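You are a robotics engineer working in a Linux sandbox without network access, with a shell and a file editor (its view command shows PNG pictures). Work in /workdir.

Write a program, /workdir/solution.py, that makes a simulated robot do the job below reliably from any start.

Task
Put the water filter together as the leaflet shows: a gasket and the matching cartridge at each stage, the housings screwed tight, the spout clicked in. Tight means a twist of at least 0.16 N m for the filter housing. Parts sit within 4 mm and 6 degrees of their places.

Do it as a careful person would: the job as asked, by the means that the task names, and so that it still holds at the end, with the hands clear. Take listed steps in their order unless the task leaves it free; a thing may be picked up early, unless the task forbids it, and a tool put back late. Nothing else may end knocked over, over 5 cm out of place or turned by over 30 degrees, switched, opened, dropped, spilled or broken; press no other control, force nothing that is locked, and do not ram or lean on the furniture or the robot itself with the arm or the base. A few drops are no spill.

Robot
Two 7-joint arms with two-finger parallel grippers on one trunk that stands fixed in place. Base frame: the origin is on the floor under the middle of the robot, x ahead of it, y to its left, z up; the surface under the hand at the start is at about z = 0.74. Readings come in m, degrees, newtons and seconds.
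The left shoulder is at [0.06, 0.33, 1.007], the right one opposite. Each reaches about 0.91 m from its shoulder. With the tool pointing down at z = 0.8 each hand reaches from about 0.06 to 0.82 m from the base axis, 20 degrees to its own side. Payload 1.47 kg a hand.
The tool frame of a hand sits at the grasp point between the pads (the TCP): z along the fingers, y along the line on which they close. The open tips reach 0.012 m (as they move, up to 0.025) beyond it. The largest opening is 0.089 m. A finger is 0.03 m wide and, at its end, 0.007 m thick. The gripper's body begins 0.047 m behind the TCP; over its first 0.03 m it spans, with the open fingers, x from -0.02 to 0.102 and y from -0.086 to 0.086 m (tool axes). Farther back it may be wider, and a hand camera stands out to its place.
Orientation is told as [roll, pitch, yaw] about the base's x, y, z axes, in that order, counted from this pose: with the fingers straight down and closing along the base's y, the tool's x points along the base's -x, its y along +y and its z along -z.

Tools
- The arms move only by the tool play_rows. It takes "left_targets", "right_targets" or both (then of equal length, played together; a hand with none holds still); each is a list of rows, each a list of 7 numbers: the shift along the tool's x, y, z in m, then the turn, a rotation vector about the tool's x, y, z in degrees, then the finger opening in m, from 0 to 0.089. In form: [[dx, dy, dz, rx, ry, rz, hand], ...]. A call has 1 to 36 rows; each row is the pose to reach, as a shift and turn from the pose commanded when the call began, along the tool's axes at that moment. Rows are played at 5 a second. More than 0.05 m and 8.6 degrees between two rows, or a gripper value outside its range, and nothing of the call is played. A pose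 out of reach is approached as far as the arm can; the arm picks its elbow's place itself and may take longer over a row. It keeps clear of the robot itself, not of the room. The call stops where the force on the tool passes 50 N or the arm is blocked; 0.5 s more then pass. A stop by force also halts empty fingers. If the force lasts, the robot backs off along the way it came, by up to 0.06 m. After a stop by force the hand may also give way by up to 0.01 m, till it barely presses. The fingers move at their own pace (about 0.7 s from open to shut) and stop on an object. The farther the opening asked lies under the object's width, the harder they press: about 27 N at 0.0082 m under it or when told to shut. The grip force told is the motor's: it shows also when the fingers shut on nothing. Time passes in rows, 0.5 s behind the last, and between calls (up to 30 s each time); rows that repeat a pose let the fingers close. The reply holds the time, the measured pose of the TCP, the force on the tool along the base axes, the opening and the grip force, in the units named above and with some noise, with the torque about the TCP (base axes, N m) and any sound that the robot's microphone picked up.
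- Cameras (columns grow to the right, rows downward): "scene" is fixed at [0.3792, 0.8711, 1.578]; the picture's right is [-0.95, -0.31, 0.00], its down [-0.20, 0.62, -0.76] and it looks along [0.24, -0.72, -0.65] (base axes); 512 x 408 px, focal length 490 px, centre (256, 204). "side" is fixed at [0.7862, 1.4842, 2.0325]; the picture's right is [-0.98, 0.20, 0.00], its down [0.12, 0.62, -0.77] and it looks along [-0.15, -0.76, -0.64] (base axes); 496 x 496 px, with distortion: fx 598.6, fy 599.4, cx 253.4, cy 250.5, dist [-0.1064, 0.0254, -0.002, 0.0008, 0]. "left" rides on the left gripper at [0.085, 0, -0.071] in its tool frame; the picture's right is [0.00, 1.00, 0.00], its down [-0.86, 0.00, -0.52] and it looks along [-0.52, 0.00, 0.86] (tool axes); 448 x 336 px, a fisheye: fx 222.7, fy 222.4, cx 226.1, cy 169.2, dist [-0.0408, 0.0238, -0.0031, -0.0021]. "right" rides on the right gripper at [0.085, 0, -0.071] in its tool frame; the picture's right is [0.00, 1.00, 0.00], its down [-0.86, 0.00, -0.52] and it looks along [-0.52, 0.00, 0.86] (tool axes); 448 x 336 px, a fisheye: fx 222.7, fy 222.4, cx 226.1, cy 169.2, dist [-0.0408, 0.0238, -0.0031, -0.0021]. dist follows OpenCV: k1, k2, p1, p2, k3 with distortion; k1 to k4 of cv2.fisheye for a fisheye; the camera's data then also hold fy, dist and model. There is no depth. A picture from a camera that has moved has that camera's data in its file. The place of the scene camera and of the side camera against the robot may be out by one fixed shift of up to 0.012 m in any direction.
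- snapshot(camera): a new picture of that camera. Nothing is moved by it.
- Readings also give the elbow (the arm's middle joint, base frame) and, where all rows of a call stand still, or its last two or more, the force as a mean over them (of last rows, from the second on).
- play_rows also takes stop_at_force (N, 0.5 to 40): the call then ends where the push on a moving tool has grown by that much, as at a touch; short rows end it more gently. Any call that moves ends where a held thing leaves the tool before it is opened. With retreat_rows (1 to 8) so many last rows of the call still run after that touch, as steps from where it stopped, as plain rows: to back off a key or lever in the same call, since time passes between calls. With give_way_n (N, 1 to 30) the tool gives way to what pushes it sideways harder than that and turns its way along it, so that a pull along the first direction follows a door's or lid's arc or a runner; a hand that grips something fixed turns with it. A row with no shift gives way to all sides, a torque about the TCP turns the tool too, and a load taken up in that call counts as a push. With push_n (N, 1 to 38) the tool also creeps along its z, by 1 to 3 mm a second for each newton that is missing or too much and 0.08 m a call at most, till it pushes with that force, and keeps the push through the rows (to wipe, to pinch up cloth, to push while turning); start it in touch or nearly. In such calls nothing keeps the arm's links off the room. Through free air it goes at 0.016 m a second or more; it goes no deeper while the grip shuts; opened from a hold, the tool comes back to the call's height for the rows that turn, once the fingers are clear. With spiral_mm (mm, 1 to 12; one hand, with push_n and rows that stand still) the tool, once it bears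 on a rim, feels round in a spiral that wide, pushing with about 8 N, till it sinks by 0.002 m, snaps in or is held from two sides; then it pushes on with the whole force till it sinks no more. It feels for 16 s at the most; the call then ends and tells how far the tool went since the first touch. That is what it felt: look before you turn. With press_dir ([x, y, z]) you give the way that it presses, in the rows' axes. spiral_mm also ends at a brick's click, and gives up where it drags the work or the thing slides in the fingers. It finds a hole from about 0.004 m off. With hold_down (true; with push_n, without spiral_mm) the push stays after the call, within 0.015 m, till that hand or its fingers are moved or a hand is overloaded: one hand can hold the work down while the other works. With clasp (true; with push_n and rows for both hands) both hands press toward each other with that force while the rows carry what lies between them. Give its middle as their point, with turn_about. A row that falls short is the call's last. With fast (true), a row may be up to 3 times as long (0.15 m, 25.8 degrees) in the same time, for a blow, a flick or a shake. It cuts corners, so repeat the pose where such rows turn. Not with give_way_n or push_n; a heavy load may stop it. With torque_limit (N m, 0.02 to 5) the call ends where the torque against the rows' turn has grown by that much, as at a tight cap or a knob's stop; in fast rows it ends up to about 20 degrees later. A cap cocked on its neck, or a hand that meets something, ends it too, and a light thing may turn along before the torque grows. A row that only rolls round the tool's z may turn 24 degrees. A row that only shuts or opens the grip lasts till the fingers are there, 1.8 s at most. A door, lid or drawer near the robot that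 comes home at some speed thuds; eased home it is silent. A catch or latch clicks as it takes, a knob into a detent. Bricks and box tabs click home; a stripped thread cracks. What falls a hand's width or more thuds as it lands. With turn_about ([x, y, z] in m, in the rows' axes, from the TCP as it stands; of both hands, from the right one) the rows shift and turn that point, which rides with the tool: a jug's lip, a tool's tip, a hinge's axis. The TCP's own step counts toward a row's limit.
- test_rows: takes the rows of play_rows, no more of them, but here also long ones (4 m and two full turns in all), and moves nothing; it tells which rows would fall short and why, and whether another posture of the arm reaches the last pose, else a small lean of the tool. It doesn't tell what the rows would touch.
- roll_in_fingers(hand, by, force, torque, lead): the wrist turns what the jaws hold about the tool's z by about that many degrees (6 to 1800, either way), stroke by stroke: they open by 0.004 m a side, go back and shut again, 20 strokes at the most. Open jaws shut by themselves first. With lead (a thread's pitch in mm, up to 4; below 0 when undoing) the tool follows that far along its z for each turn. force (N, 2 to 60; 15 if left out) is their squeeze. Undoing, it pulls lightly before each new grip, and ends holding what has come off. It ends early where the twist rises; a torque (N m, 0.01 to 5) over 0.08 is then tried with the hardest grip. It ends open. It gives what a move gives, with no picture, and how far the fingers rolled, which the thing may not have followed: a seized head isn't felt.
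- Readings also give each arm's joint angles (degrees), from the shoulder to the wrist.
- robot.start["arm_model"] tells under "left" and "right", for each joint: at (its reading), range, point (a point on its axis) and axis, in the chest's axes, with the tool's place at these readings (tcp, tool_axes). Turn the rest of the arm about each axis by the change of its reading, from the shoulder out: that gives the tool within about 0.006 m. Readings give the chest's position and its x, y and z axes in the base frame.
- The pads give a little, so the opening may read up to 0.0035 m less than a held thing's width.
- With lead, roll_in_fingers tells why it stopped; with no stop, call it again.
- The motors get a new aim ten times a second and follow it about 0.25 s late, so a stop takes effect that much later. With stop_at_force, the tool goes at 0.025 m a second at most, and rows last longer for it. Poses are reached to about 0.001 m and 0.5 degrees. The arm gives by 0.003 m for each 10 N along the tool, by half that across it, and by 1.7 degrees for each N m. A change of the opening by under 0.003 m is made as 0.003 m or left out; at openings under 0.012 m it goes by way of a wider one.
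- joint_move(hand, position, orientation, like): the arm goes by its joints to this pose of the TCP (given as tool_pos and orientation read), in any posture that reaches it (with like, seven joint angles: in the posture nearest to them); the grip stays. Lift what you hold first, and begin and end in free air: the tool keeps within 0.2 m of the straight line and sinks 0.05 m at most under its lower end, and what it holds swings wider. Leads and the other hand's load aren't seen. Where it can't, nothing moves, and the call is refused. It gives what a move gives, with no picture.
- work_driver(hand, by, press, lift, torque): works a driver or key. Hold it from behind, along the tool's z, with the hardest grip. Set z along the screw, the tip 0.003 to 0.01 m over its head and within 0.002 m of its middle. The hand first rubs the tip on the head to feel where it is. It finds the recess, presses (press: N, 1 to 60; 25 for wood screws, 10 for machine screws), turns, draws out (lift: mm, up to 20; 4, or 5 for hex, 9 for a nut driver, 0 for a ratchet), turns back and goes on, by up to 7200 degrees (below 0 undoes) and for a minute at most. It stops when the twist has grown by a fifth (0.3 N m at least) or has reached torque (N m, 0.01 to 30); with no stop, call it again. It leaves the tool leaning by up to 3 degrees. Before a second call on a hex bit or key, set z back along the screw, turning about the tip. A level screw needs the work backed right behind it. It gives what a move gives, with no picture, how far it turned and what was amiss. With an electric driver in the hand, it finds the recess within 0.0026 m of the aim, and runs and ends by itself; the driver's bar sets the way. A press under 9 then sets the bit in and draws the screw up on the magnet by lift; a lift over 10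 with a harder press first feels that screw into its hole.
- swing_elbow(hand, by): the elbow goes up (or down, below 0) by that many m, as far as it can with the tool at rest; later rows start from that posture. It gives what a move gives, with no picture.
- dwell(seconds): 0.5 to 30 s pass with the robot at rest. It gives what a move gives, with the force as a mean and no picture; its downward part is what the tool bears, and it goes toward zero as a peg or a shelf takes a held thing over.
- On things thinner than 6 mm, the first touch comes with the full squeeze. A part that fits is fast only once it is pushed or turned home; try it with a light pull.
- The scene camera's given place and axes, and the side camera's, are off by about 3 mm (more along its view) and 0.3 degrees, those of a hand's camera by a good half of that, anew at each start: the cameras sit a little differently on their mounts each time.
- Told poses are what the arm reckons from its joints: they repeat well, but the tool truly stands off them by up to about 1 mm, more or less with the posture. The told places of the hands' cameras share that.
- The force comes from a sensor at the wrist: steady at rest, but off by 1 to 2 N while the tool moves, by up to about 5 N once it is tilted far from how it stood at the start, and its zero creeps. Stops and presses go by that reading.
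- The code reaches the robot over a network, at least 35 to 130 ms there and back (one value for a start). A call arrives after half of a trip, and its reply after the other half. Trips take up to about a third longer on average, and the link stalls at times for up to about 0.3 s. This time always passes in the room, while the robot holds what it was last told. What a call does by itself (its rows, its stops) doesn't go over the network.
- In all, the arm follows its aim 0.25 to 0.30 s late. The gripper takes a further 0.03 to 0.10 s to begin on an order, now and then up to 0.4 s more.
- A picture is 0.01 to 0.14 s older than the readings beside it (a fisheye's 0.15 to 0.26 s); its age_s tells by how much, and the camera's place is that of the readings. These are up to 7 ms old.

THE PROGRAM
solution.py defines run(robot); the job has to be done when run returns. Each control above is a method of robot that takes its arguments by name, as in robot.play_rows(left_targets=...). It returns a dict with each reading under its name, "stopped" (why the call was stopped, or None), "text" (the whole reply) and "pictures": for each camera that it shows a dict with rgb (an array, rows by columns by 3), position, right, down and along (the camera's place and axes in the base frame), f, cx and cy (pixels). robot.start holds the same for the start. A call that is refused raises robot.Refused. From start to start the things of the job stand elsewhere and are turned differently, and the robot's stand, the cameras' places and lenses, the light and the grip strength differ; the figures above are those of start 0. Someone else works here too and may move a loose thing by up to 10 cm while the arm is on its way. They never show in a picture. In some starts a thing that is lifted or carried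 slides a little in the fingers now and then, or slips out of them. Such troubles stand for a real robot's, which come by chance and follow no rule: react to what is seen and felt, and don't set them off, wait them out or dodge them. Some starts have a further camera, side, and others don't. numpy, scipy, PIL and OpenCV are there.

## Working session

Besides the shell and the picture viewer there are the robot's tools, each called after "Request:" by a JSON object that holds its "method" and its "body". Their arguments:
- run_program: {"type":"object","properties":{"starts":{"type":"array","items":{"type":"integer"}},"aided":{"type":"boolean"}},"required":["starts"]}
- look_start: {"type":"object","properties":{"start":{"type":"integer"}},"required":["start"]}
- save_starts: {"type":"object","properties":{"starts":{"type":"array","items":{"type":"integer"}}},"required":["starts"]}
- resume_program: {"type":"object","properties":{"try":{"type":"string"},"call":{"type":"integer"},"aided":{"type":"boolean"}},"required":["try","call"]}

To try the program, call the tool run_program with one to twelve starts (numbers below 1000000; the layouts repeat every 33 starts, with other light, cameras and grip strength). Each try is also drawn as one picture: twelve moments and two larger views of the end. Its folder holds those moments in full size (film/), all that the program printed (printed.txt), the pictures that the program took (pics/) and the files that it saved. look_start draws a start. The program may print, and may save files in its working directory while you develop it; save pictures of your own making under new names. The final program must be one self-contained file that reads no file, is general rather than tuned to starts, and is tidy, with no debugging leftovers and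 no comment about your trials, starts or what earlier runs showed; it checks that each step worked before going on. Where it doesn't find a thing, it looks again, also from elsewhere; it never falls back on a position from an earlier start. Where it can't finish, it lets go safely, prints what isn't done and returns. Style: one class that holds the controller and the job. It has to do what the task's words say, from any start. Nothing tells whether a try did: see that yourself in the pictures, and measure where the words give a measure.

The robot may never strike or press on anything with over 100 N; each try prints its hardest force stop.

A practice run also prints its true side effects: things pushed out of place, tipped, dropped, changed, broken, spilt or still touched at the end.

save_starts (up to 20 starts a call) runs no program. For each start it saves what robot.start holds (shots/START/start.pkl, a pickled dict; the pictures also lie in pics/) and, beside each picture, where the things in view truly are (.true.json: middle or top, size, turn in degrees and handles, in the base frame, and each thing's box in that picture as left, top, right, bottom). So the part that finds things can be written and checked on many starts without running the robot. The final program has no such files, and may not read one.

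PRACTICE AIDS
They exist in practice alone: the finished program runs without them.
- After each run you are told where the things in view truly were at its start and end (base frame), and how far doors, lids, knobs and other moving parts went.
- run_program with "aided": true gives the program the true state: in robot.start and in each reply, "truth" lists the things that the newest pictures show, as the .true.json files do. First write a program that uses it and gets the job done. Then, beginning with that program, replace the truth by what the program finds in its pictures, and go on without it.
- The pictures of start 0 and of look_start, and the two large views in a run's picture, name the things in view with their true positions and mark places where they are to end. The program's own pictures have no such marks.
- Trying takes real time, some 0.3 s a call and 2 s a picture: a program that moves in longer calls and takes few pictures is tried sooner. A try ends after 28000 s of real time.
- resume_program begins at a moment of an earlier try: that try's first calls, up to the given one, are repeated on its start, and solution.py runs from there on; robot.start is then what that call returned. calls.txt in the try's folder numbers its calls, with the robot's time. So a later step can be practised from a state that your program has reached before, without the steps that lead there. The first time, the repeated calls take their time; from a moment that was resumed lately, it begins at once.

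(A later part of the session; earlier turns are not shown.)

```bash
cd /workdir; ls runs/025_start101; grep -n "" runs/025_start101/log.txt | sed -n '1,400p' | awk 'length<230' | grep -n -A75 "fit_housing(0" | cut -d: -f2- | cut -c1-200
```

```text
calls.txt
film
film.png
log.txt
pics
printed.txt
solution.py
states.pkl
views.pkl
77:342/245 fit_housing(0,) cpu 15
     v49 housing OK 1 ev 0.93 0.59 0.57 [735.1 -138.7 804.5] err [0.1 1.3 0.5] tilt 0.0/0
     v50 housing OK 1 ev 0.96 0.50 0.48 [735.5 -139.5 804.5] err [0.5 0.5 0.5] tilt 0.0/0
   362/260 grip right housing lean 0 twist 243 gap 0.0575 27.9 miss [0.0 0.3 0.4] Fz 0.8
   363/261 SET DOWN
     v51 housing OK 1 ev 0.60 0.67 0.51 [524.6 -1.1 826.7] err [-0.4 0.9 0.7] tilt 0.4/0
     in hand change [0.5 -0.5 -0.6] [ 0.3  0.3 -0. ]
   373/267 lower to [725.0] got [525.3 0.3 741.2] F [0.3, 0.1, 0.3] gap 0.0575 27.7 lean 0 twist 249
     v52 housing OK 1 ev 0.99 0.42 0.66 [524.9 -1.8 800.5] err [-1.1 -0.8 0.5] tilt 0.0/0
     v53 housing OK 1 ev 0.99 0.45 0.34 [525.1 -0.9 800.5] err [-0.9 0.1 0.5] tilt 0.0/0
   396/284 grip left housing lean 0 twist 320 gap 0.0571 27.3 miss [0.6 -0.6 -0.2] Fz 0.1
     v54 housing OK 1 ev 0.59 0.77 0.62 [523.9 220.4 826.3] err [-0.1 0.4 0.3] tilt 0.7/0
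     in hand change [0.7 -0.4 -0.5] [ 0.2  0.2 -0. ]
     v55 base OK 1 ev 0.28 0.74 0.52 [644.0 88.4 740.0] err [-1.0 0.4 0.0] tilt 0.0/0 yaw 0.1/0.0
   416/298 lower to [799.0] got [645.1 206.5 799.2] F [-0.1, 0.6, -1.4] gap 0.0571 27.7 lean 0 twist 326
   419/299 lower to [771.0] got [645.2 205.4 783.8] F [-0.1, 0.0, -0.1] gap 0.0571 27.9 lean 0 twist 326
     v56 housing OK 1 ev 0.88 0.68 0.53 [644.1 205.2 842.4] err [-0.9 -0.8 -1.6] tilt 0.1/0
422/302 screw_housing(0,) cpu 20
     v57 base OK 1 ev 0.79 0.89 0.53 [644.4 88.2 740.0] err [-0.6 0.2 0.0] tilt 0.0/0 yaw 0.1/0.0
   435/311 grip left housing lean 0 twist 270 gap 0.0571 27.5 miss [0.8 0.4 0.0] Fz 0.5
   508/312 roll_in_fingers STOP the twist at the wrist rose to the torque asked for
   508/312 rolled 1067.0 8 [645.8 207.1 888.3]
510/313 fit_housing(1,) cpu 21
     v58 housing OK 1 ev 0.98 0.43 0.51 [739.6 -330.3 804.5] err [-0.4 0.7 0.5] tilt 0.0/0
     v59 housing OK 1 ev 0.98 0.51 0.46 [739.5 -330.2 804.5] err [-0.5 0.8 0.5] tilt 0.0/0
   528/328 grip right housing lean 18 twist 200 gap 0.0581 27.5 miss [-0.6 0.6 -0.7] Fz 0.7
     v60 housing NO 1 ev 0.57 0.52 0.18 [523.2 149.1 825.5] err [-1.8 -0.9 -0.5] tilt 1.0/0
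     v61 housing OK 1 ev 0.53 0.40 0.26 [523.6 149.4 839.7] err [-1.4 -0.6 13.7] tilt 0.4/0
     in hand change [3.7 0.3 -14.3] [-0.1 -0.3 -0. ]
     v62 base OK 1 ev 0.49 0.79 0.65 [643.8 88.4 740.0] err [-1.2 0.4 0.0] tilt 0.0/0 yaw -0.8/-1.0
   560/347 lower to [799.0] got [643.4 118.1 797.3] F [0.9, 0.2, -0.5] gap 0.0581 28.1 lean 18 twist 187
   561/348 lower to [771.0] got [643.5 118.2 797.3] F [1.4, 0.2, 0.7] gap 0.0581 27.6 lean 18 twist 187
!! Trouble: the housing doesn't go over its stage.
   567/351 TRAVEL FAILED right [525.2 150.4 859.3] [ 0.2  0.2 -0.9] tw 178 lag 0.0 cannot 0 J[30, 33, 18, 94, -17, 34, 12]
   568/353 TRAVEL FAILED right [525.1 150.4 859.3] [ 0.2  0.3 -0.9] tw 194 lag 0.0 cannot 0 J[24, 35, 23, 96, -17, 33, -3]
   570/355 play_rows STOP stopped in row 3 (right hand): the force on the tool passed its limit at 50 N (the readings are from after the stop); the commanded pose is now the measured one
!! Trouble: the right arm was stopped: stopped in row 3 (right hand): the force on the tool passed its limit at 50 N (the readings are from after the stop); the commanded pose is now the measured one.
     v63 housing NO 1 ev 0.57 0.07 0.11 [527.4 151.5 825.1] err [14.4 14.5 -3.9] tilt 2.7/50
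     v64 housing NO 1 ev 0.53 0.29 0.10 [526.3 150.7 817.5] err [13.3 13.7 -11.5] tilt 1.0/50
     in hand change [0.0 0.0 0.0] [0. 0. 0.]
     v65 base NO 1 ev 0.28 0.02 0.01 [643.5 88.4 740.0] err [79.5 -16.6 0.0] tilt 0.0/90 yaw -0.9/-1.0
     v66 base OK 1 ev 0.97 0.87 0.87 [593.9 189.8 740.0] err [29.9 84.8 0.0] tilt 0.0/90 yaw -1.0/-1.0
!! Trouble: the base is not where it was.
   592/373 SET DOWN
     v67 housing NO 1 ev 0.57 0.07 0.16 [523.3 -81.8 823.1] err [-21.7 1.2 -3.9] tilt 2.5/50
     v68 housing NO 1 ev 0.63 0.31 0.00 [518.0 -81.6 828.7] err [-26.0 1.4 0.7] tilt 4.6/50
     in hand change [0.0 0.0 0.0] [0. 0. 0.]
   606/384 lower to [725.0] got [524.5 -79.9 750.0] F [-0.2, -2.0, -0.7] gap 0.0575 28.2 lean 18 twist 335
     v69 housing NO 1 ev 0.99 0.20 0.09 [525.2 -79.3 800.5] err [9.2 -3.3 31.5] tilt 0.0/90
!! Trouble: the housing is not where it was.
     v71 housing NO 2 ev 0.89 0.12 -0.01 [596.0 220.2 845.2] err [95.0 -8.8 60.2] tilt 0.7/90
   633/399 scan (0,) {}
     v74 housing OK 3 ev 0.84 0.65 0.44 [515.8 -75.9 769.4] err [-0.2 0.1 0.4] tilt 90.7/90
     v75 housing OK 1 ev 0.99 0.66 0.64 [515.0 -76.0 769.4] err [-1.0 0.0 0.4] tilt 90.7/90
     v76 housing OK 1 ev 0.99 0.50 0.64 [515.4 -76.1 769.4] err [-0.6 -0.1 0.4] tilt 90.7/90
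   660/423 grip right housing lean 0 twist 323 gap 0.0558 27.6 miss [-0.3 -0.6 0.8] Fz 1.0
   662/424 SET DOWN
     v77 housing OK 1 ev 0.60 0.58 0.52 [525.1 -80.8 824.9] err [-1.9 0.2 -0.1] tilt 0.7/1
     in hand change [-0.6 0.4 0.7] [0.  0.8 0.1]
   673/430 lower to [725.0] got [525.0 -80.1 740.2] F [2.1, -1.3, -1.1] gap 0.0558 27.8 lean 89 twist 179
   684/434 STRAIGHTEN right J[17, 33, 21, 155, -158, 99, 171] J[-16, -32, 0, 134, 0, 77, 0]
     v78 housing OK 1 ev 0.99 0.60 0.69 [527.7 -80.4 800.5] err [-0.3 -0.4 0.5] tilt 0.0/0
     v79 housing OK 1 ev 0.99 0.59 0.65 [527.2 -80.7 800.5] err [-0.8 -0.7 0.5] tilt 0.0/0
   701/449 grip left housing lean 0 twist 131 gap 0.0581 27.9 miss [-0.4 0.4 0.5] Fz 0.7
     v80 housing OK 1 ev 0.59 0.78 0.75 [525.8 -79.8 827.0] err [-0.2 -0.8 1.0] tilt 0.1/0
     in hand change [-0.1 0.4 -0.4] [-0.1 -0.  -0. ]
     v81 base OK 1 ev 0.50 0.67 0.34 [593.5 189.8 740.0] err [29.5 79.8 0.0] tilt 0.0/90 yaw -0.8/-1.0
   721/463 lower to [799.0] got [595.3 219.8 831.3] F [0.7, -0.1, -0.2] gap 0.0581 27.9 lean 0 twist 130
!! Trouble: the housing doesn't go over its stage.
     v82 housing OK 1 ev 0.60 0.88 0.76 [524.3 -78.3 823.2] err [-0.7 0.7 -1.8] tilt 0.1/1
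     in hand change [-1.5 0.1 2.3] [ 0.1  0.1 -0. ]
     v83 base OK 1 ev 0.48 0.65 0.36 [592.8 189.8 740.0] err [28.8 79.8 0.0] tilt 0.0/90 yaw -0.7/-1.0
   746/477 lower to [799.0] got [592.4 220.2 828.7] F [0.3, 0.3, -0.4] gap 0.0581 28.3 lean 0 twist 130
!! Trouble: the housing doesn't go over its stage.
     v84 housing OK 1 ev 0.60 0.86 0.75 [526.6 -80.2 826.5] err [-0.4 0.8 -0.5] tilt 0.1/0
     in hand change [-0.3 0.3 -0.9] [-0.1 -0.2 -0. ]
```

```bash
cd /workdir; cat dev/vw.py dev/pv.py dev/ed.py dev/x1.py dev/mk.sh; for n in 100 102 104 108 129 131; do echo == $n; grep '!!' runs/025_start$n/log.txt; tail -1 runs/025_start$n/log.txt; done
```

```text
import sys,glob,pickle; sys.path.insert(0,'/workdir/dev')
from pv import *
def LV(run):
    D=pickle.load(open(f'/workdir/runs/{run}/views.pkl','rb'))
    for d in D: d['pic']['rgb']=cv2.imdecode(d['pic']['rgb'],1)
    return D
def mk(d):
    v=V(d); remount(v,d['mount']); v.things=[SimpleNamespace(**t) for t in d['things']]; v.load=d['load'] and moved(SimpleNamespace(**d['load']),v.pose); v.truth=d['truth']; v.gap=d['gap']; v.tag=d['tag']; return v
if __name__=='__main__':
    ims=[];tags=[]
    for a in sys.argv[2:]:
        run,idx=a.split(':'); D=LV(run)
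        for i in eval('['+idx+']'):
            v=mk(D[i]); ims.append(draw(v,[v.load] if v.load and 'd' in sys.argv[1] else [],2)); tags.append(f'{run[4:]} v{i} {D[i]["tag"][:14]}')
    n=int(sys.argv[1][0]); mont(ims,n,'/workdir/view/v1.png',min(1,1900/n/896),tags)
import sys,time; sys.path.insert(0,'/workdir/dev')
from ds import *
exec(open('/workdir/src/a_head.py').read()+open('/workdir/src/b_vision.py').read())
np.set_printoptions(precision=3,suppress=True,linewidth=220)
def V(d): return new_view(d['hand'],d['pic'],d['pose'],d['gap'])
def cmap(v):
    m=v.maps; im=m['white'][...,None]*[255,255,255]+m['green'][...,None]*[0,160,0]+m['red'][...,None]*[255,0,0]+m['blue'][...,None]*[0,0,255]+m['black'][...,None]*[200,0,200]
    return im*(0.4+0.6*v.free[...,None])+(1-v.free[...,None])*40
def masked(v): return v.rgb*(0.6+0.4*v.free[...,None])+(1-v.free[...,None])*[0,0,70]
def draw(v,parts,sc=2,shape=None,im=None):
    im=cv2.resize(np.clip(v.rgb if im is None else im,0,255).astype(np.uint8),None,fx=sc,fy=sc,interpolation=cv2.INTER_CUBIC)
    for p in parts:
        P,o,sh=outline(SHAPES[p.kind],p.foot,p.axes,v.eye)
        for u in project(v,P[sh]): cv2.circle(im,tuple(int(round(x*16)) for x in (u+0.5)*sc-0.5),16,(0,255,255),-1,cv2.LINE_AA,4)
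    return im
def tbase(D):
    b=[t for t in alltruth(D) if 'base' in t['name']][0]; return new_part('base',at_height(b['centre'],TABLE))
def tparts(D):
    out=[]
    for t in alltruth(D):
        n=t['name']; c=np.array(t['centre'],float)
        k=next((k for k in list(SIZE)+['tray','base'] if k in n),None)
        if k is None: continue
        if k=='spout': p=new_part(k,at_height(c,t['foot_top_z'][0])+0.031*heading(t['yaw']+90),turn(UP,t['yaw']+90)@turn([0,-1,0],2))
        elif k in('tray','base'): p=new_part(k,at_height(c,TABLE),turn(UP,t['yaw']+90))
        else: p=new_part(k,c-UP*SIZE[k][1]/2)
        p.tilt=t['tilt']; out.append(p)
    return out
def calviews(D):
    vs=[V(d) for d in D]
    for v,d in zip(vs,D): v.tag=d['tag']
    for h in HANDS:
        b=tbase(D); c=[v for v in vs if v.hand==h and v.tag in('cal','find')]
        m=refine(b,c,(.01,.01,.0007,.2,.2,3),reaches=(8,5,3,2,2),camera_spread=1)
        for v in vs:
            if v.hand==h and v.tag not in('cal','find'): remount(v,m)
    return vs
def ptilt(p): return angle_between(p.axes[:,2],UP)
def oldview(f):
    d=pickle.load(open('/workdir/runs/'+f+'.pkl','rb')); st=d['state']; e=np.array(d['pic']['position'])
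    h=min(HANDS,key=lambda h:np.linalg.norm(e-st[h+'_tool_pos']))
    pose=(np.array(st[h+'_tool_pos']),Rotation.from_euler('xyz',st[h+'_orientation'],degrees=True).as_matrix()@FINGERS_DOWN)
    v=new_view(h,d['pic'],pose,st[h+'_finger_gap']); v.gap=st[h+'_finger_gap']; v.truth=d['truth']; return v
def sub(path, old, new, count=1):
    s=open(path).read()
    assert old in s, (path, old[:70])
    open(path,'w').write(s.replace(old,new,count))
def between(path, a, b, new):
    s=open(path).read(); i=s.index(a); j=s.index(b,i) if b else len(s)
    open(path,'w').write(s[:i]+new+s[j:])
A,B,C,D,E,F=['/workdir/src/'+n for n in('a_head.py','b_vision.py','c_motion.py','d_seeing.py','e_handling.py','f_job.py')]

class X(Dbg):
    def put_gasket_in(s,hand,y):
        s.lower_tips(hand,BOSS_TOP+0.003,0.005); s.glide(hand,rest=2); s.inspect_load(hand)
        a=(s.readings['time_s']*977.3)%360; r=0.002+0.009*((s.readings['time_s']*131.37)%1)
        s.settle(hand,*s.upright_at(hand,s.on_base(y,s.held(hand).foot[2])+r*heading(a))); log('   HANG',a,r,s.gap(hand))
    def ease_down(s,ring,y):
        o=s.glide
        def g(h,*a,**k):
            r=o(h,*a,**k); log('     ease',mm(s.pose(h)[0]),s.gap(h),s.squeeze(h),s.readings[h+'_wrist_force'],bool(r['stopped'])); return r
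        s.glide=g
        try: return super().ease_down(ring,y)
        finally: del s.glide
    def steps(s):
        S=super().steps(); return S[:4]+[S[-1]]
def run(robot):
    s=X(robot); go(s,s.assemble)
#!/bin/bash
cd /workdir; cat src/[a-f]_*.py "$@" > solution.py && python3 -m pyflakes solution.py 2>/dev/null; python3 -c "import ast;ast.parse(open('/workdir/solution.py').read())"; wc -l solution.py
== 100
!! Trouble: the mineral slipped out of the fingers.
!! Trouble: the housing is not seen to sit in its place.
!! The water filter is put together.
948/540 real 1281
== 102
!! Trouble: the left arm was stopped: stopped in row 2 (left hand): the held thing left the tool; the commanded pose is now the measured one.
!! Trouble: the housing is not where it was.
!! The water filter is put together.
921/523 real 1275
== 104
!! Trouble: the gasket slipped out of the fingers.
!! Trouble: the gasket is not seen to sit in its place.
!! Trouble: the carbon is not where it was.
!! The water filter is put together.
882/489 real 1080
== 108
!! Trouble: the mineral slipped out of the fingers.
!! The water filter is put together.
869/494 real 1098
== 129
!! Trouble: the left arm was stopped: stopped in row 3 (left hand): the held thing left the tool; the commanded pose is now the measured one.
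!! Trouble: the mineral slipped out of the fingers.
!! Trouble: the sediment is not seen to sit in its place.
!! The water filter is put together.
986/543 real 1413
== 131
!! Trouble: the carbon slipped out of the fingers.
!! Trouble: the cartridge doesn't go over its spigot.
!! Trouble: the housing is not where it was.
!! Trouble: the housing is not where it was.
!! The water filter is put together.
1038/595 real 1489
```

```bash
cd /workdir; python3 dev/vw.py 2d 025_start101:60,61,54,62
```

```text
(no output)
```

View /workdir/view/v1.png

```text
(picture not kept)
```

```bash
cd /workdir; for n in 120 127; do echo == $n; grep -A60 "fit_housing(2" runs/025_start$n/log.txt | cut -c1-170 | head -48; done
```

```text
== 120
632/367 fit_housing(2,) cpu 19
   640/371 STRAIGHTEN right J[93, 55, -135, 132, 35, 93, 79] J[-17, -33, 0, 134, 0, 77, 117]
     v68 housing OK 1 ev 0.99 0.47 0.53 [727.3 -258.1 772.4] err [0.3 0.9 -0.6] tilt 91.1/90
     v69 housing OK 1 ev 0.99 0.32 0.38 [727.6 -257.0 772.4] err [0.6 2.0 -0.6] tilt 91.1/90
   657/384 grip right housing lean 1 twist 210 gap 0.0555 26.8 miss [0.9 0.7 -0.1] Fz 0.1
   658/385 SET DOWN
     v70 housing OK 1 ev 0.56 0.62 0.76 [524.0 -0.4 824.4] err [-2.0 -0.4 0.4] tilt 1.8/2
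     in hand change [-1.2 0.2 0.6] [-0.   1.8 -0.1]
   669/391 lower to [725.0] got [525.3 -0.1 740.2] F [-0.1, 0.5, 0.3] gap 0.0555 27.0 lean 88 twist 178
   681/395 STRAIGHTEN right J[100, 78, -37, 133, 57, -65, 40] J[-16, -32, 0, 134, 0, 77, 1]
     v71 housing OK 1 ev 0.99 0.45 0.41 [526.6 1.0 800.5] err [-0.4 0.0 0.5] tilt 0.0/0
     v72 housing OK 1 ev 0.99 0.39 0.22 [526.2 1.8 800.5] err [-0.8 0.8 0.5] tilt 0.0/0
   695/408 grip right housing lean 0 twist 189 gap 0.0573 27.0 miss [0.2 0.1 0.0] Fz 0.6
     v73 housing OK 1 ev 0.60 0.38 0.33 [525.0 -79.6 824.6] err [1.0 1.4 22.6] tilt 0.3/1
     in hand change [1.1 -0.2 0.7] [ 0.1  0.3 -0. ]
     v74 base OK 1 ev 0.35 0.91 0.88 [642.9 -10.3 740.0] err [-1.1 0.7 0.0] tilt 0.0/0 yaw -0.2/-1.0
   709/420 lower to [799.0] got [642.9 -68.7 845.8] F [0.1, 0.3, -0.8] gap 0.058 26.8 lean 0 twist 199
!! Trouble: the housing doesn't go over its stage.
     v75 housing NO 1 ev 0.61 0.04 0.04 [529.8 -74.1 827.8] err [30.8 29.9 11.8] tilt 10.1/40
     v76 housing NO 1 ev 0.53 0.16 0.22 [525.8 -78.1 832.6] err [26.8 25.9 16.6] tilt 1.3/40
     in hand change [0.0 0.0 0.0] [0. 0. 0.]
     v77 base OK 1 ev 0.33 0.94 0.93 [643.0 -10.1 740.0] err [-1.0 0.9 0.0] tilt 0.0/0 yaw -0.0/-1.0
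   734/439 lower to [799.0] got [642.6 -69.0 846.2] F [0.0, 0.1, -0.6] gap 0.058 26.6 lean 0 twist 200
!! Trouble: the housing doesn't go over its stage.
     v78 housing NO 1 ev 0.61 0.05 -0.00 [524.2 -79.8 826.0] err [24.2 25.2 12.0] tilt 0.9/40
     v79 housing NO 1 ev 0.53 0.18 0.18 [526.7 -77.4 831.4] err [26.7 27.6 17.4] tilt 3.3/40
     in hand change [0.0 0.0 0.0] [0. 0. 0.]
     v80 base OK 1 ev 0.33 0.94 0.93 [643.1 -10.3 740.0] err [-0.9 0.7 0.0] tilt 0.0/0 yaw -0.1/-1.0
   760/458 lower to [799.0] got [642.7 -68.8 842.4] F [-0.2, 0.2, -0.6] gap 0.058 26.8 lean 0 twist 200
!! Trouble: the housing doesn't go over its stage.
     v81 housing NO 1 ev 0.61 0.05 -0.00 [524.2 -81.5 826.8] err [25.2 25.5 10.8] tilt 0.7/41
     v82 housing NO 1 ev 0.53 0.19 0.20 [525.6 -80.4 832.1] err [26.6 26.6 16.1] tilt 1.2/41
     in hand change [0.0 0.0 0.0] [0. 0. 0.]
     v83 base OK 1 ev 0.33 0.94 0.93 [643.0 -10.5 740.0] err [-1.0 0.5 0.0] tilt 0.0/0 yaw -0.1/-1.0
   785/477 lower to [799.0] got [643.6 -69.7 851.2] F [0.2, 0.5, -1.0] gap 0.058 26.5 lean 0 twist 200
!! Trouble: the housing doesn't go over its stage.
     v84 housing NO 1 ev 0.61 0.02 -0.00 [525.2 -80.2 825.1] err [22.2 21.8 14.1] tilt 1.2/34
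     v85 housing NO 1 ev 0.52 0.16 0.18 [531.7 -73.9 836.4] err [28.7 28.1 25.4] tilt 9.9/34
     in hand change [0.0 0.0 0.0] [0. 0. 0.]
     v86 base OK 1 ev 0.33 0.94 0.94 [643.1 -10.2 740.0] err [-0.9 0.8 0.0] tilt 0.0/0 yaw -0.1/-1.0
   808/495 lower to [799.0] got [642.7 -68.5 842.9] F [0.1, 0.6, -1.1] gap 0.058 27.3 lean 0 twist 200
!! Trouble: the housing doesn't go over its stage.
     v87 housing NO 1 ev 0.61 0.02 -0.00 [525.4 -80.0 826.3] err [25.4 26.0 10.3] tilt 1.2/41
     v88 housing NO 1 ev 0.53 0.16 0.25 [527.2 -78.4 835.9] err [27.2 27.6 19.9] tilt 2.3/41
     in hand change [0.0 0.0 0.0] [0. 0. 0.]
     v89 base OK 1 ev 0.33 0.94 0.94 [643.1 -10.5 740.0] err [-0.9 0.5 0.0] tilt 0.0/0 yaw -0.1/-1.0
   833/514 lower to [799.0] got [642.8 -68.1 842.3] F [-0.3, 0.0, -0.7] gap 0.058 26.9 lean 0 twist 200
!! Trouble: the housing doesn't go over its stage.
== 127
703/399 fit_housing(2,) cpu 23
     v74 housing OK 1 ev 0.99 0.38 0.49 [740.8 -449.0 771.5] err [0.8 -1.0 -1.5] tilt 90.1/90
     v75 housing OK 1 ev 0.99 0.30 0.25 [741.4 -448.3 771.5] err [1.4 -0.3 -1.5] tilt 90.1/90
   723/414 grip right housing lean 15 twist 178 gap 0.0576 27.9 miss [-0.4 0.4 0.2] Fz 0.1
   724/415 SET DOWN
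     v76 housing OK 1 ev 0.63 0.59 0.54 [522.7 -0.8 825.6] err [-0.3 0.2 0.6] tilt 0.9/1
     in hand change [0.2 -0.3 -1.4] [ 0.   0.9 -0.1]
   739/422 lower to [725.0] got [524.9 -0.5 740.6] F [-0.2, 0.0, 0.3] gap 0.0576 28.0 lean 89 twist 179
   750/426 STRAIGHTEN right J[-62, -94, 133, 136, 60, -49, 56] J[-16, -32, 0, 134, 0, 78, 0]
     v77 housing OK 1 ev 0.99 0.53 0.38 [525.0 -0.4 800.5] err [-0.0 -0.4 0.5] tilt 0.0/0
     v78 housing OK 1 ev 0.99 0.47 0.23 [525.0 0.2 800.5] err [0.0 0.2 0.5] tilt 0.0/0
   766/439 grip right housing lean 0 twist 174 gap 0.0573 27.7 miss [-0.0 0.1 0.9] Fz 2.2
     v79 housing OK 1 ev 0.69 0.49 0.33 [521.4 -83.2 814.2] err [-3.6 -3.2 -9.8] tilt 3.1/0
     in hand change [-7.5 -0.1 10.9] [ 0.  -2.9  0. ]
     v80 base OK 1 ev 0.39 0.84 0.72 [644.3 -11.3 740.0] err [0.3 -0.3 0.0] tilt 0.0/0 yaw -1.7/-2.0
   782/453 lower to [799.0] got [643.0 -69.4 872.6] F [-0.3, 0.2, -0.1] gap 0.0573 28.3 lean 2 twist 200
!! Trouble: the housing doesn't go over its stage.
     v81 housing OK 1 ev 0.69 0.49 0.31 [525.1 -79.5 825.0] err [-2.9 -2.5 -11.0] tilt 0.2/3
     in hand change [-0.8 0.0 -0.0] [-0.  -0.5 -0. ]
     v82 base OK 1 ev 0.41 0.90 0.83 [644.2 -11.3 740.0] err [0.2 -0.3 0.0] tilt 0.0/0 yaw -1.6/-2.0
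   800/467 lower to [799.0] got [643.6 -68.2 872.0] F [-0.3, 0.6, -1.0] gap 0.0573 28.5 lean 3 twist 199
!! Trouble: the housing doesn't go over its stage.
     v83 housing OK 1 ev 0.69 0.47 0.32 [524.0 -80.4 826.4] err [-2.0 -2.4 -10.6] tilt 2.5/1
     in hand change [-3.7 -0.1 -0.7] [ 0.1 -2.5  0. ]
     v84 base OK 1 ev 0.39 0.94 0.83 [644.5 -11.2 740.0] err [0.5 -0.2 0.0] tilt 0.0/0 yaw -1.6/-2.0
   818/481 lower to [799.0] got [642.2 -68.5 872.3] F [-0.3, 0.3, -1.2] gap 0.0573 27.9 lean 5 twist 199
!! Trouble: the housing doesn't go over its stage.
     v85 housing OK 1 ev 0.67 0.43 0.27 [522.9 -83.2 828.1] err [-2.1 -2.2 -7.9] tilt 1.7/1
     in hand change [-4.6 0.0 -2.3] [-0.  -1.7 -0. ]
     v86 base OK 1 ev 0.41 0.85 0.82 [644.4 -11.2 740.0] err [0.4 -0.2 0.0] tilt 0.0/0 yaw -1.7/-2.0
   835/495 lower to [799.0] got [644.0 -68.5 874.7] F [0.1, 0.7, -0.2] gap 0.0573 27.8 lean 7 twist 200
!! Trouble: the housing doesn't go over its stage.
     v87 housing OK 1 ev 0.67 0.40 0.24 [524.1 -81.0 826.0] err [-1.9 -2.0 -8.0] tilt 1.0/2
     in hand change [-1.0 -0.0 -0.4] [ 0.  -0.7  0. ]
     v88 base OK 1 ev 0.39 0.95 0.83 [644.3 -11.1 740.0] err [0.3 -0.1 0.0] tilt 0.0/0 yaw -1.6/-2.0
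   856/509 lower to [799.0] got [642.1 -69.5 798.7] F [0.2, 0.3, -1.2] gap 0.0573 28.0 lean 8 twist 200
   859/510 lower to [771.0] got [642.4 -69.3 780.0] F [0.3, 0.6, 0.0] gap 0.0573 27.8 lean 8 twist 200
     v89 housing NO 1 ev 0.87 0.15 0.10 [642.3 -69.0 845.5] err [-6.7 -6.0 0.5] tilt 0.9/5
!! Trouble: the housing is not seen to sit in its place.
     v91 housing OK 2 ev 0.89 0.69 0.48 [648.7 -63.9 846.0] err [-0.3 -0.9 1.0] tilt 4.6/5
!! Trouble: the housing is not seen to sit in its place.
     v92 housing OK 1 ev 0.88 0.35 0.27 [650.0 -65.4 846.0] err [1.0 -2.4 1.0] tilt 4.6/5
     v93 housing NO 1 ev 0.89 0.20 0.27 [649.7 -64.1 846.0] err [0.7 -1.1 1.0] tilt 4.6/5
!! Trouble: the housing is not where it was.
     v95 housing OK 2 ev 0.89 0.68 0.48 [648.5 -64.0 846.0] err [-0.5 -1.0 1.0] tilt 4.7/5
!! Trouble: the housing is not seen to sit in its place.
888/533 clear_hands() cpu 30
!! Not done: put on the right housing, tighten the right housing, click the spout in.
```

```bash
cd /workdir; python3 dev/vw.py 3d 025_start120:73,74,75 025_start127:79,80,81
```

```text
(no output)
```

View /workdir/view/v1.png

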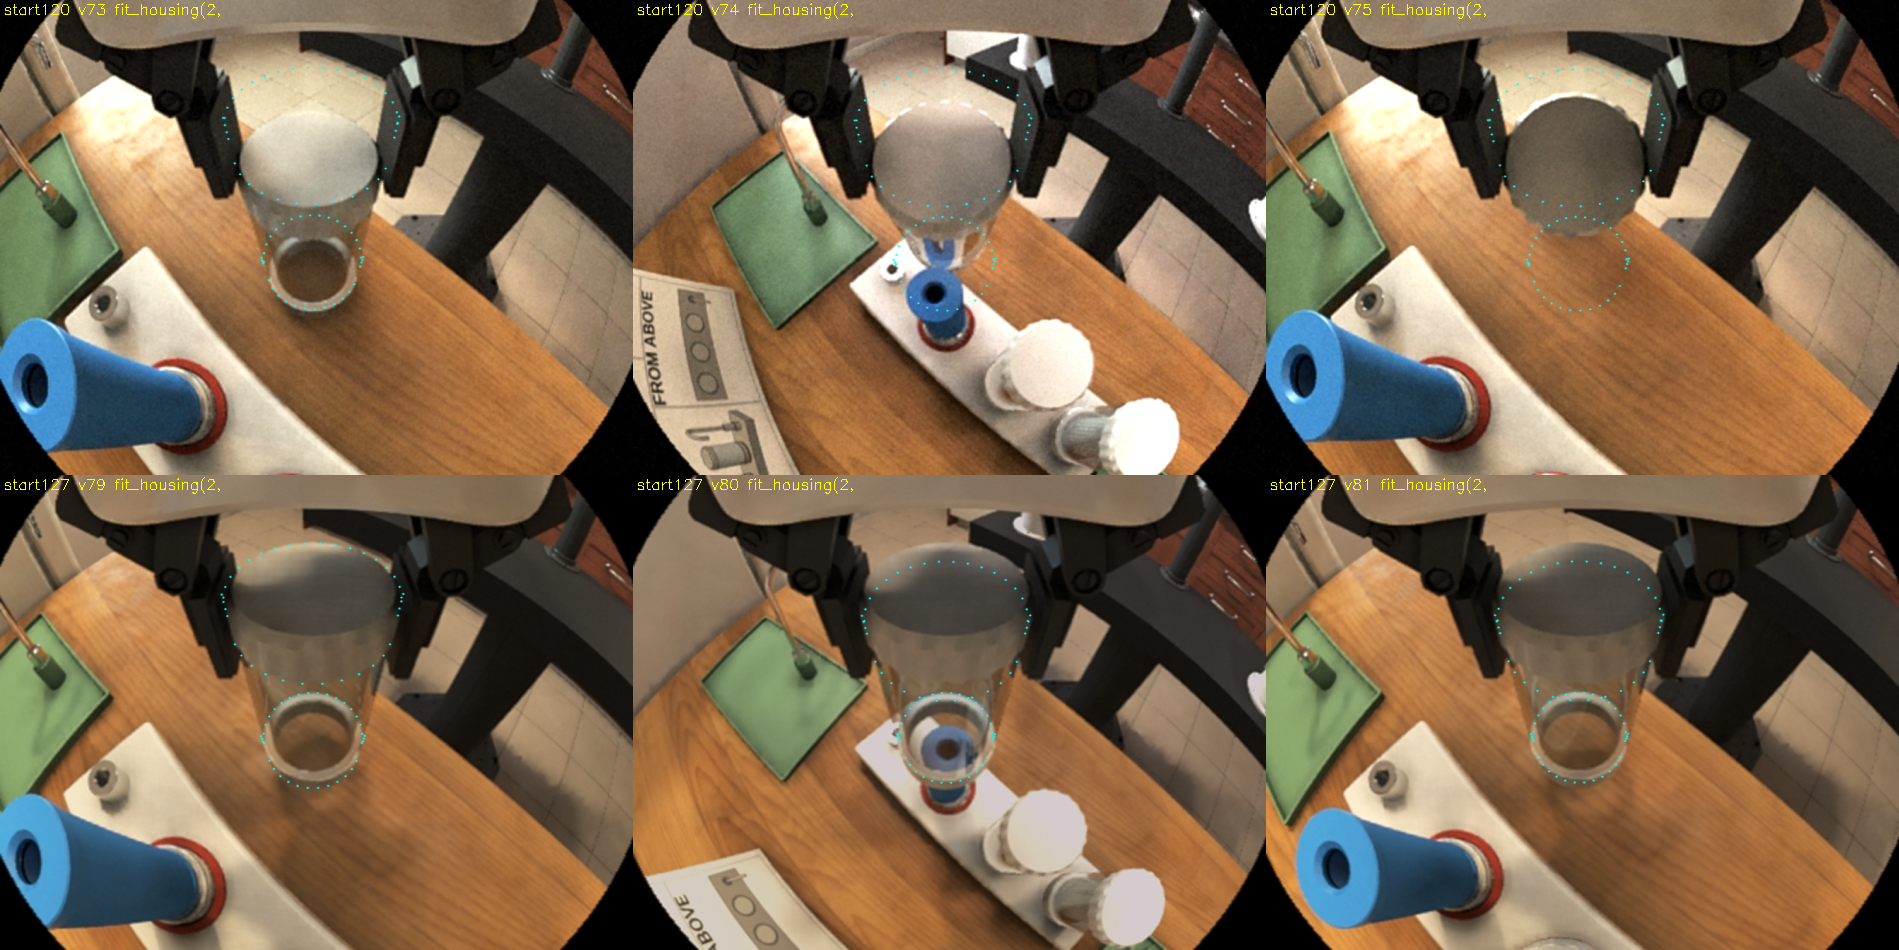

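```bash
cd /workdir; echo == 112; grep -A28 "fit_cartridge(1" runs/025_start112/log.txt | cut -c1-150 | head -34; echo == 130; head -32 runs/025_start130/log.txt | cut -c1-150; echo == 116; grep -A60 "fit_gasket(2" runs/025_start116/log.txt | cut -c1-170 | head -64
```

```text
== 112
280/202 fit_cartridge(1,) cpu 13
     v42 carbon OK 1 ev 0.98 0.97 0.73 [747.0 229.4 791.5] err [0.0 1.4 0.5] tilt 0.0/0
     v43 carbon OK 1 ev 0.98 0.90 0.90 [747.5 228.6 791.5] err [0.5 0.6 0.5] tilt 0.0/0
   295/215 grip left carbon lean 0 twist 323 gap 0.0352 27.9 miss [-0.4 -0.5 0.4] Fz 0.5
   302/218 play_rows STOP stopped in row 23 (left hand): the held thing left the tool; the commanded pose is now the measured one
!! Trouble: the carbon slipped out of the fingers.
     v45 carbon NO 2 ev 0.98 0.08 0.00 [645.5 17.1 833.9] err [124.5 18.1 46.9] tilt 0.5/0
   317/227 scan (0,) {}
     v48 carbon NO 3 ev 0.98 0.95 0.33 [520.6 -0.7 787.5] err [-0.4 0.3 0.5] tilt 0.0/0
     v48 carbon NO 3 ev 0.98 0.29 0.26 [549.9 -11.7 760.7] err [28.9 -10.7 -26.3] tilt 90.3/0
     v48 carbon NO 3 ev 0.98 0.30 0.23 [550.2 -9.4 760.0] err [29.2 -8.4 -27.0] tilt 91.4/0
   333/239 scan (0.35,) {}
     v51 tray OK 3 ev 0.99 0.99 0.86 [705.1 316.4 740.0] err [0.1 0.4 0.0] tilt 0.0/0 yaw 0.0/0.0
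     v51 sediment OK 3 ev 0.98 0.93 0.88 [733.9 283.4 791.5] err [-0.1 0.4 0.5] tilt 0.0/0
   345/250 scan (-0.35,) {}
   358/257 STRAIGHTEN right J[122, -31, -106, 93, -35, 72, -143] J[-2, -33, -11, 134, -6, 78, -143]
     v54 tray OK 3 ev 0.74 0.79 0.70 [707.9 -329.4 740.0] err [-0.1 -0.4 0.0] tilt 0.0/0 yaw -0.8/-1.0
     v54 housing OK 3 ev 0.99 0.56 0.53 [737.3 -329.4 804.5] err [-0.7 0.6 0.5] tilt 0.0/0
     v54 housing OK 3 ev 0.99 0.63 0.61 [725.7 -230.7 771.6] err [-0.3 0.3 -1.4] tilt 91.1/90
     v54 housing OK 3 ev 0.99 0.66 0.54 [692.0 -431.4 772.6] err [0.0 0.6 -0.4] tilt 91.2/90
     v54 spout OK 3 ev 0.99 0.49 0.41 [655.4 -283.1 836.6] err [-0.6 0.2 -0.8] tilt 0.8/2 yaw 1.4/-1.0
   362/263 scan (0,) {'yaws': (0, 35, 75, 120), 'distance': 0.3}
     v58 carbon NO 4 ev 0.98 0.86 0.33 [521.1 -1.0 787.5] err [0.1 -0.0 0.5] tilt 0.0/0
   373/275 scan (0.35,) {'yaws': (0, 35, 75, 120), 'distance': 0.3}
     v62 tray OK 4 ev 0.93 0.99 0.91 [705.3 316.3 740.0] err [0.3 0.3 0.0] tilt 0.0/0 yaw 0.1/0.0
     v62 sediment OK 4 ev 0.98 0.91 0.82 [734.2 283.3 791.5] err [0.2 0.3 0.5] tilt 0.0/0
     v62 carbon NO 4 ev 0.92 0.33 0.27 [461.7 147.2 787.5] err [-59.3 148.2 0.5] tilt 0.0/0
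   389/289 scan (-0.35,) {'yaws': (0, 35, 75, 120), 'distance': 0.3}
     v66 tray OK 4 ev 0.65 0.77 0.74 [707.5 -328.3 740.0] err [-0.5 0.7 0.0] tilt 0.0/0 yaw -0.7/-1.0
== 130
0/0 survey() cpu 0
     v0 base OK 1 ev 0.98 0.98 0.98 [646.1 -114.2 740.0] err [1.1 -2.2 0.0] tilt 0.0/0 yaw 0.1/0.0
     v5 base OK 6 ev 0.98 0.99 1.00 [645.3 -111.6 740.0] err [0.3 0.4 0.0] tilt 0.0/0 yaw -0.2/0.0
   33/20 scan (-0.35,) {}
     v9 base OK 1 ev 0.97 0.95 0.95 [650.8 -117.0 740.0] err [5.8 -5.0 0.0] tilt 0.0/0 yaw -0.0/0.0
     v14 base OK 6 ev 0.97 0.86 0.96 [646.0 -112.7 740.0] err [1.0 -0.7 0.0] tilt 0.0/0 yaw -0.1/0.0
   71/48 scan (0.35,) {}
     v17 tray OK 3 ev 0.99 0.83 0.78 [703.7 221.5 740.0] err [1.7 -0.5 0.0] tilt 0.0/0 yaw -4.9/-5.0
     v17 tray OK 3 ev 0.99 0.71 0.60 [714.5 -431.3 740.0] err [12.5 -653.3 0.0] tilt 0.0/0 yaw 1.6/-5.0
     v17 housing OK 3 ev 0.99 0.75 0.57 [693.2 -513.7 770.7] err [0.2 0.3 -2.3] tilt 90.4/90
     v17 housing OK 3 ev 0.99 0.64 0.54 [743.9 -430.9 804.5] err [-0.1 1.1 0.5] tilt 0.0/0
     v17 housing OK 3 ev 0.99 0.62 0.58 [741.7 -343.0 804.5] err [-0.3 1.0 0.5] tilt 0.0/0
     v17 gasket OK 3 ev 0.99 0.78 0.99 [669.1 313.0 755.0] err [2.1 -0.0 -0.0] tilt 0.0/0
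     v17 gasket OK 3 ev 0.99 0.79 0.99 [654.6 138.2 755.0] err [1.6 0.2 -0.0] tilt 0.0/0
     v17 gasket OK 3 ev 0.99 0.80 0.98 [661.7 225.6 755.0] err [1.7 -0.4 -0.0] tilt 0.0/0
     v17 sediment OK 3 ev 0.98 0.77 0.73 [755.9 228.8 791.5] err [2.9 -1.2 0.5] tilt 0.0/0
     v17 carbon NO 3 ev 0.98 0.90 0.35 [715.2 140.1 791.5] err [1.2 -0.9 0.5] tilt 0.0/0
     v17 mineral OK 3 ev 0.98 0.93 0.93 [752.7 305.2 791.5] err [1.7 -1.8 0.5] tilt 0.0/0
     v17 spout OK 3 ev 0.99 0.56 0.38 [661.4 -389.5 836.5] err [0.4 0.8 -1.4] tilt 1.8/2 yaw 1.5/2.0
87/60 fit_gasket(2,) cpu 7
     v19 gasket OK 1 ev 0.99 0.72 0.99 [653.7 136.4 755.0] err [0.7 -1.6 -0.0] tilt 0.0/0
     v20 gasket OK 1 ev 0.99 0.61 0.99 [654.1 138.2 755.0] err [1.1 0.2 -0.0] tilt 0.0/0
   99/72 grip left gasket lean 16 twist 14 gap 0.0328 2.8 miss [-0.2 -0.0 1.2] Fz 2.4
     v21 base OK 1 ev 0.78 0.92 0.88 [647.7 -113.0 740.0] err [2.7 -1.0 0.0] tilt 0.0/0 yaw -0.3/0.0
   113/82 lower to [797.4] got [647.0 -170.9 798.4] F [-0.1, 0.1, 0.2] gap 0.0528 28.8 lean 16 twist 27
     v22 gasket OK 1 ev 0.77 0.71 0.98 [647.3 -171.5 800.4] err [1.3 -0.5 0.4] tilt 5.7/7
     in hand change [-0.3 -0.4 0.1] [-0.1  5.8  0. ]
   118/86 lower to [780.6] got [647.0 -170.8 780.7] F [-0.4, 0.4, 0.1] gap 0.0552 28.0 lean 21 twist 27
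     v23 gasket OK 1 ev 0.59 0.93 0.93 [646.7 -171.2 775.2] err [1.7 -1.2 0.2] tilt 0.3/0
121/89 fit_gasket(1,) cpu 9
     v24 gasket OK 1 ev 0.99 0.80 0.99 [660.9 225.0 755.0] err [0.9 -1.0 -0.0] tilt 0.0/0
     v25 gasket OK 1 ev 0.99 0.66 0.99 [661.9 225.3 755.0] err [1.9 -0.7 -0.0] tilt 0.0/0
== 116
89/60 fit_gasket(2,) cpu 6
     v19 gasket OK 1 ev 0.99 0.74 0.99 [661.2 127.8 755.0] err [-1.8 -0.2 -0.0] tilt 0.0/0
     v20 gasket OK 1 ev 0.99 0.65 0.99 [661.2 127.9 755.0] err [-1.8 -0.1 -0.0] tilt 0.0/0
   101/72 grip left gasket lean 16 twist 20 gap 0.0328 2.3 miss [0.4 -1.0 1.0] Fz 2.0
     v21 base OK 1 ev 0.78 0.92 0.92 [644.0 -111.7 740.0] err [-1.0 0.3 0.0] tilt 0.0/0 yaw 0.2/0.0
   110/79 lower to [797.4] got [643.5 -169.3 796.9] F [-0.1, -1.1, -0.4] gap 0.0532 28.8 lean 16 twist 27
     v22 gasket OK 1 ev 0.68 0.40 0.68 [640.5 -168.7 801.9] err [-5.5 1.3 2.9] tilt 14.3/16
     in hand change [2.7 -0.0 -3.6] [-0.  14.1  0. ]
   119/85 lower to [784.0] got [644.2 -169.9 788.2] F [-0.4, -2.4, -0.3] gap 0.0552 28.5 lean 30 twist 27
     v23 gasket OK 1 ev 0.49 0.80 0.87 [654.6 -172.6 780.2] err [5.6 -1.6 -3.8] tilt 17.7/19
     v25 base OK 1 ev 0.61 0.94 0.76 [644.7 -113.1 740.0] err [-0.3 -1.1 0.0] tilt 0.0/0 yaw -0.0/0.0
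     v26 gasket OK 1 ev 0.63 0.96 0.89 [644.3 -169.4 776.3] err [0.3 0.6 1.3] tilt 0.3/0
144/103 fit_gasket(1,) cpu 8
     v27 gasket OK 1 ev 0.99 0.81 0.99 [662.2 215.5 755.0] err [-0.8 -0.5 -0.0] tilt 0.0/0
     v28 gasket OK 1 ev 0.99 0.70 0.99 [660.6 216.7 755.0] err [-2.4 0.7 -0.0] tilt 0.0/0
   161/118 grip left gasket lean 4 twist 11 gap 0.0332 2.3 miss [0.0 -0.1 0.1] Fz 0.3
     v29 base OK 1 ev 0.83 0.90 0.85 [644.5 -112.3 740.0] err [-0.5 -0.3 0.0] tilt 0.0/0 yaw 0.3/0.0
   176/128 lower to [798.1] got [643.8 -82.3 797.9] F [-0.1, -0.5, 0.5] gap 0.0524 28.2 lean 4 twist 20
     v30 gasket OK 1 ev 0.74 0.83 0.98 [645.9 -82.4 802.1] err [-0.1 0.6 -0.9] tilt 0.6/1
     in hand change [-2.1 0.4 -1.7] [ 0.   0.8 -0. ]
   185/135 lower to [782.0] got [644.4 -82.2 782.0] F [-0.2, -0.6, 0.2] gap 0.0548 28.0 lean 4 twist 20
     v31 gasket OK 1 ev 0.60 0.87 0.87 [644.8 -82.2 774.2] err [-0.2 0.8 -0.8] tilt 1.3/0
189/138 fit_gasket(0,) cpu 9
     v32 gasket OK 1 ev 0.99 0.61 0.99 [665.9 306.0 746.0] err [2.9 2.0 -9.0] tilt 0.0/0
     v33 gasket OK 1 ev 0.99 0.55 0.99 [665.7 307.5 746.0] err [2.7 3.5 -9.0] tilt 0.0/0
   201/149 grip left gasket lean 8 twist 49 gap 0.0376 16.1 miss [1.8 0.5 2.4] Fz 3.8
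   203/150 play_rows STOP stopped in row 3 (left hand): the held thing left the tool; the commanded pose is now the measured one
!! Trouble: the left arm was stopped: stopped in row 3 (left hand): the held thing left the tool; the commanded pose is now the measured one.
!! Trouble: the gasket slipped out of the fingers.
     v35 gasket NO 2 ev 0.67 0.29 0.00 [644.5 5.4 778.1] err [-0.5 88.4 3.1] tilt 15.9/0
   214/159 scan (0.35,) {}
     v38 tray OK 3 ev 0.96 0.76 0.74 [730.6 242.3 740.0] err [-0.4 -0.7 0.0] tilt 0.0/0 yaw 36.8/37.0
     v38 gasket OK 3 ev 0.99 0.78 0.92 [656.2 297.6 747.6] err [0.2 0.6 -3.4] tilt 9.8/11
     v38 sediment OK 3 ev 0.98 0.93 0.92 [752.2 251.0 791.5] err [-0.8 -1.0 0.5] tilt 0.0/0
     v38 carbon OK 3 ev 0.98 0.89 0.44 [816.8 193.3 791.5] err [-2.2 0.3 0.5] tilt 0.0/0
     v38 mineral OK 3 ev 0.98 0.98 0.98 [718.4 303.0 791.5] err [-0.6 -1.0 0.5] tilt 0.0/0
     v39 gasket OK 1 ev 0.99 0.95 0.98 [655.9 300.2 747.6] err [-0.1 3.2 -3.4] tilt 9.8/11
     v40 gasket OK 1 ev 0.99 0.81 0.97 [656.9 299.0 747.6] err [0.9 2.0 -3.4] tilt 9.8/11
   236/181 grip left gasket lean 6 twist 65 gap 0.0572 27.9 miss [-0.1 0.5 0.3] Fz 0.5
   237/182 play_rows STOP stopped in row 3 (left hand): the held thing left the tool; the commanded pose is now the measured one
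!! Trouble: the gasket slipped out of the fingers.
     v42 gasket NO 2 ev 0.64 0.32 0.00 [644.0 5.5 777.8] err [-1.0 88.5 2.8] tilt 15.6/0
   247/190 scan (0.35,) {}
     v45 tray OK 3 ev 0.84 0.81 0.83 [727.8 243.8 740.0] err [-1.2 -1.2 0.0] tilt 0.0/0 yaw 36.8/37.0
     v45 sediment OK 3 ev 0.98 0.94 0.92 [750.7 251.7 791.5] err [-1.3 -1.3 0.5] tilt 0.0/0
     v45 carbon OK 3 ev 0.98 0.86 0.43 [815.0 193.9 791.5] err [-2.0 -0.1 0.5] tilt 0.0/0
     v45 mineral OK 3 ev 0.98 0.95 0.97 [717.0 303.6 791.5] err [-1.0 -2.4 0.5] tilt 0.0/0
     v45 gasket OK 3 ev 0.99 0.76 0.95 [656.7 303.3 747.1] err [-0.3 0.3 -3.9] tilt 10.1/11
!! Trouble: there is no way to take the gasket.
!! Trouble: there is no way to take the gasket.
!! Trouble: there is no way to take the gasket.
!! Trouble: there is no way to take the gasket.
!! Trouble: there is no way to take the gasket.
254/199 clear_hands() cpu 21
!! Not done: seat the left gasket, seat the right cartridge, seat the middle cartridge, seat the left cartridge, put on the left housing, tighten the left housing, put on
265/201 real 330
```

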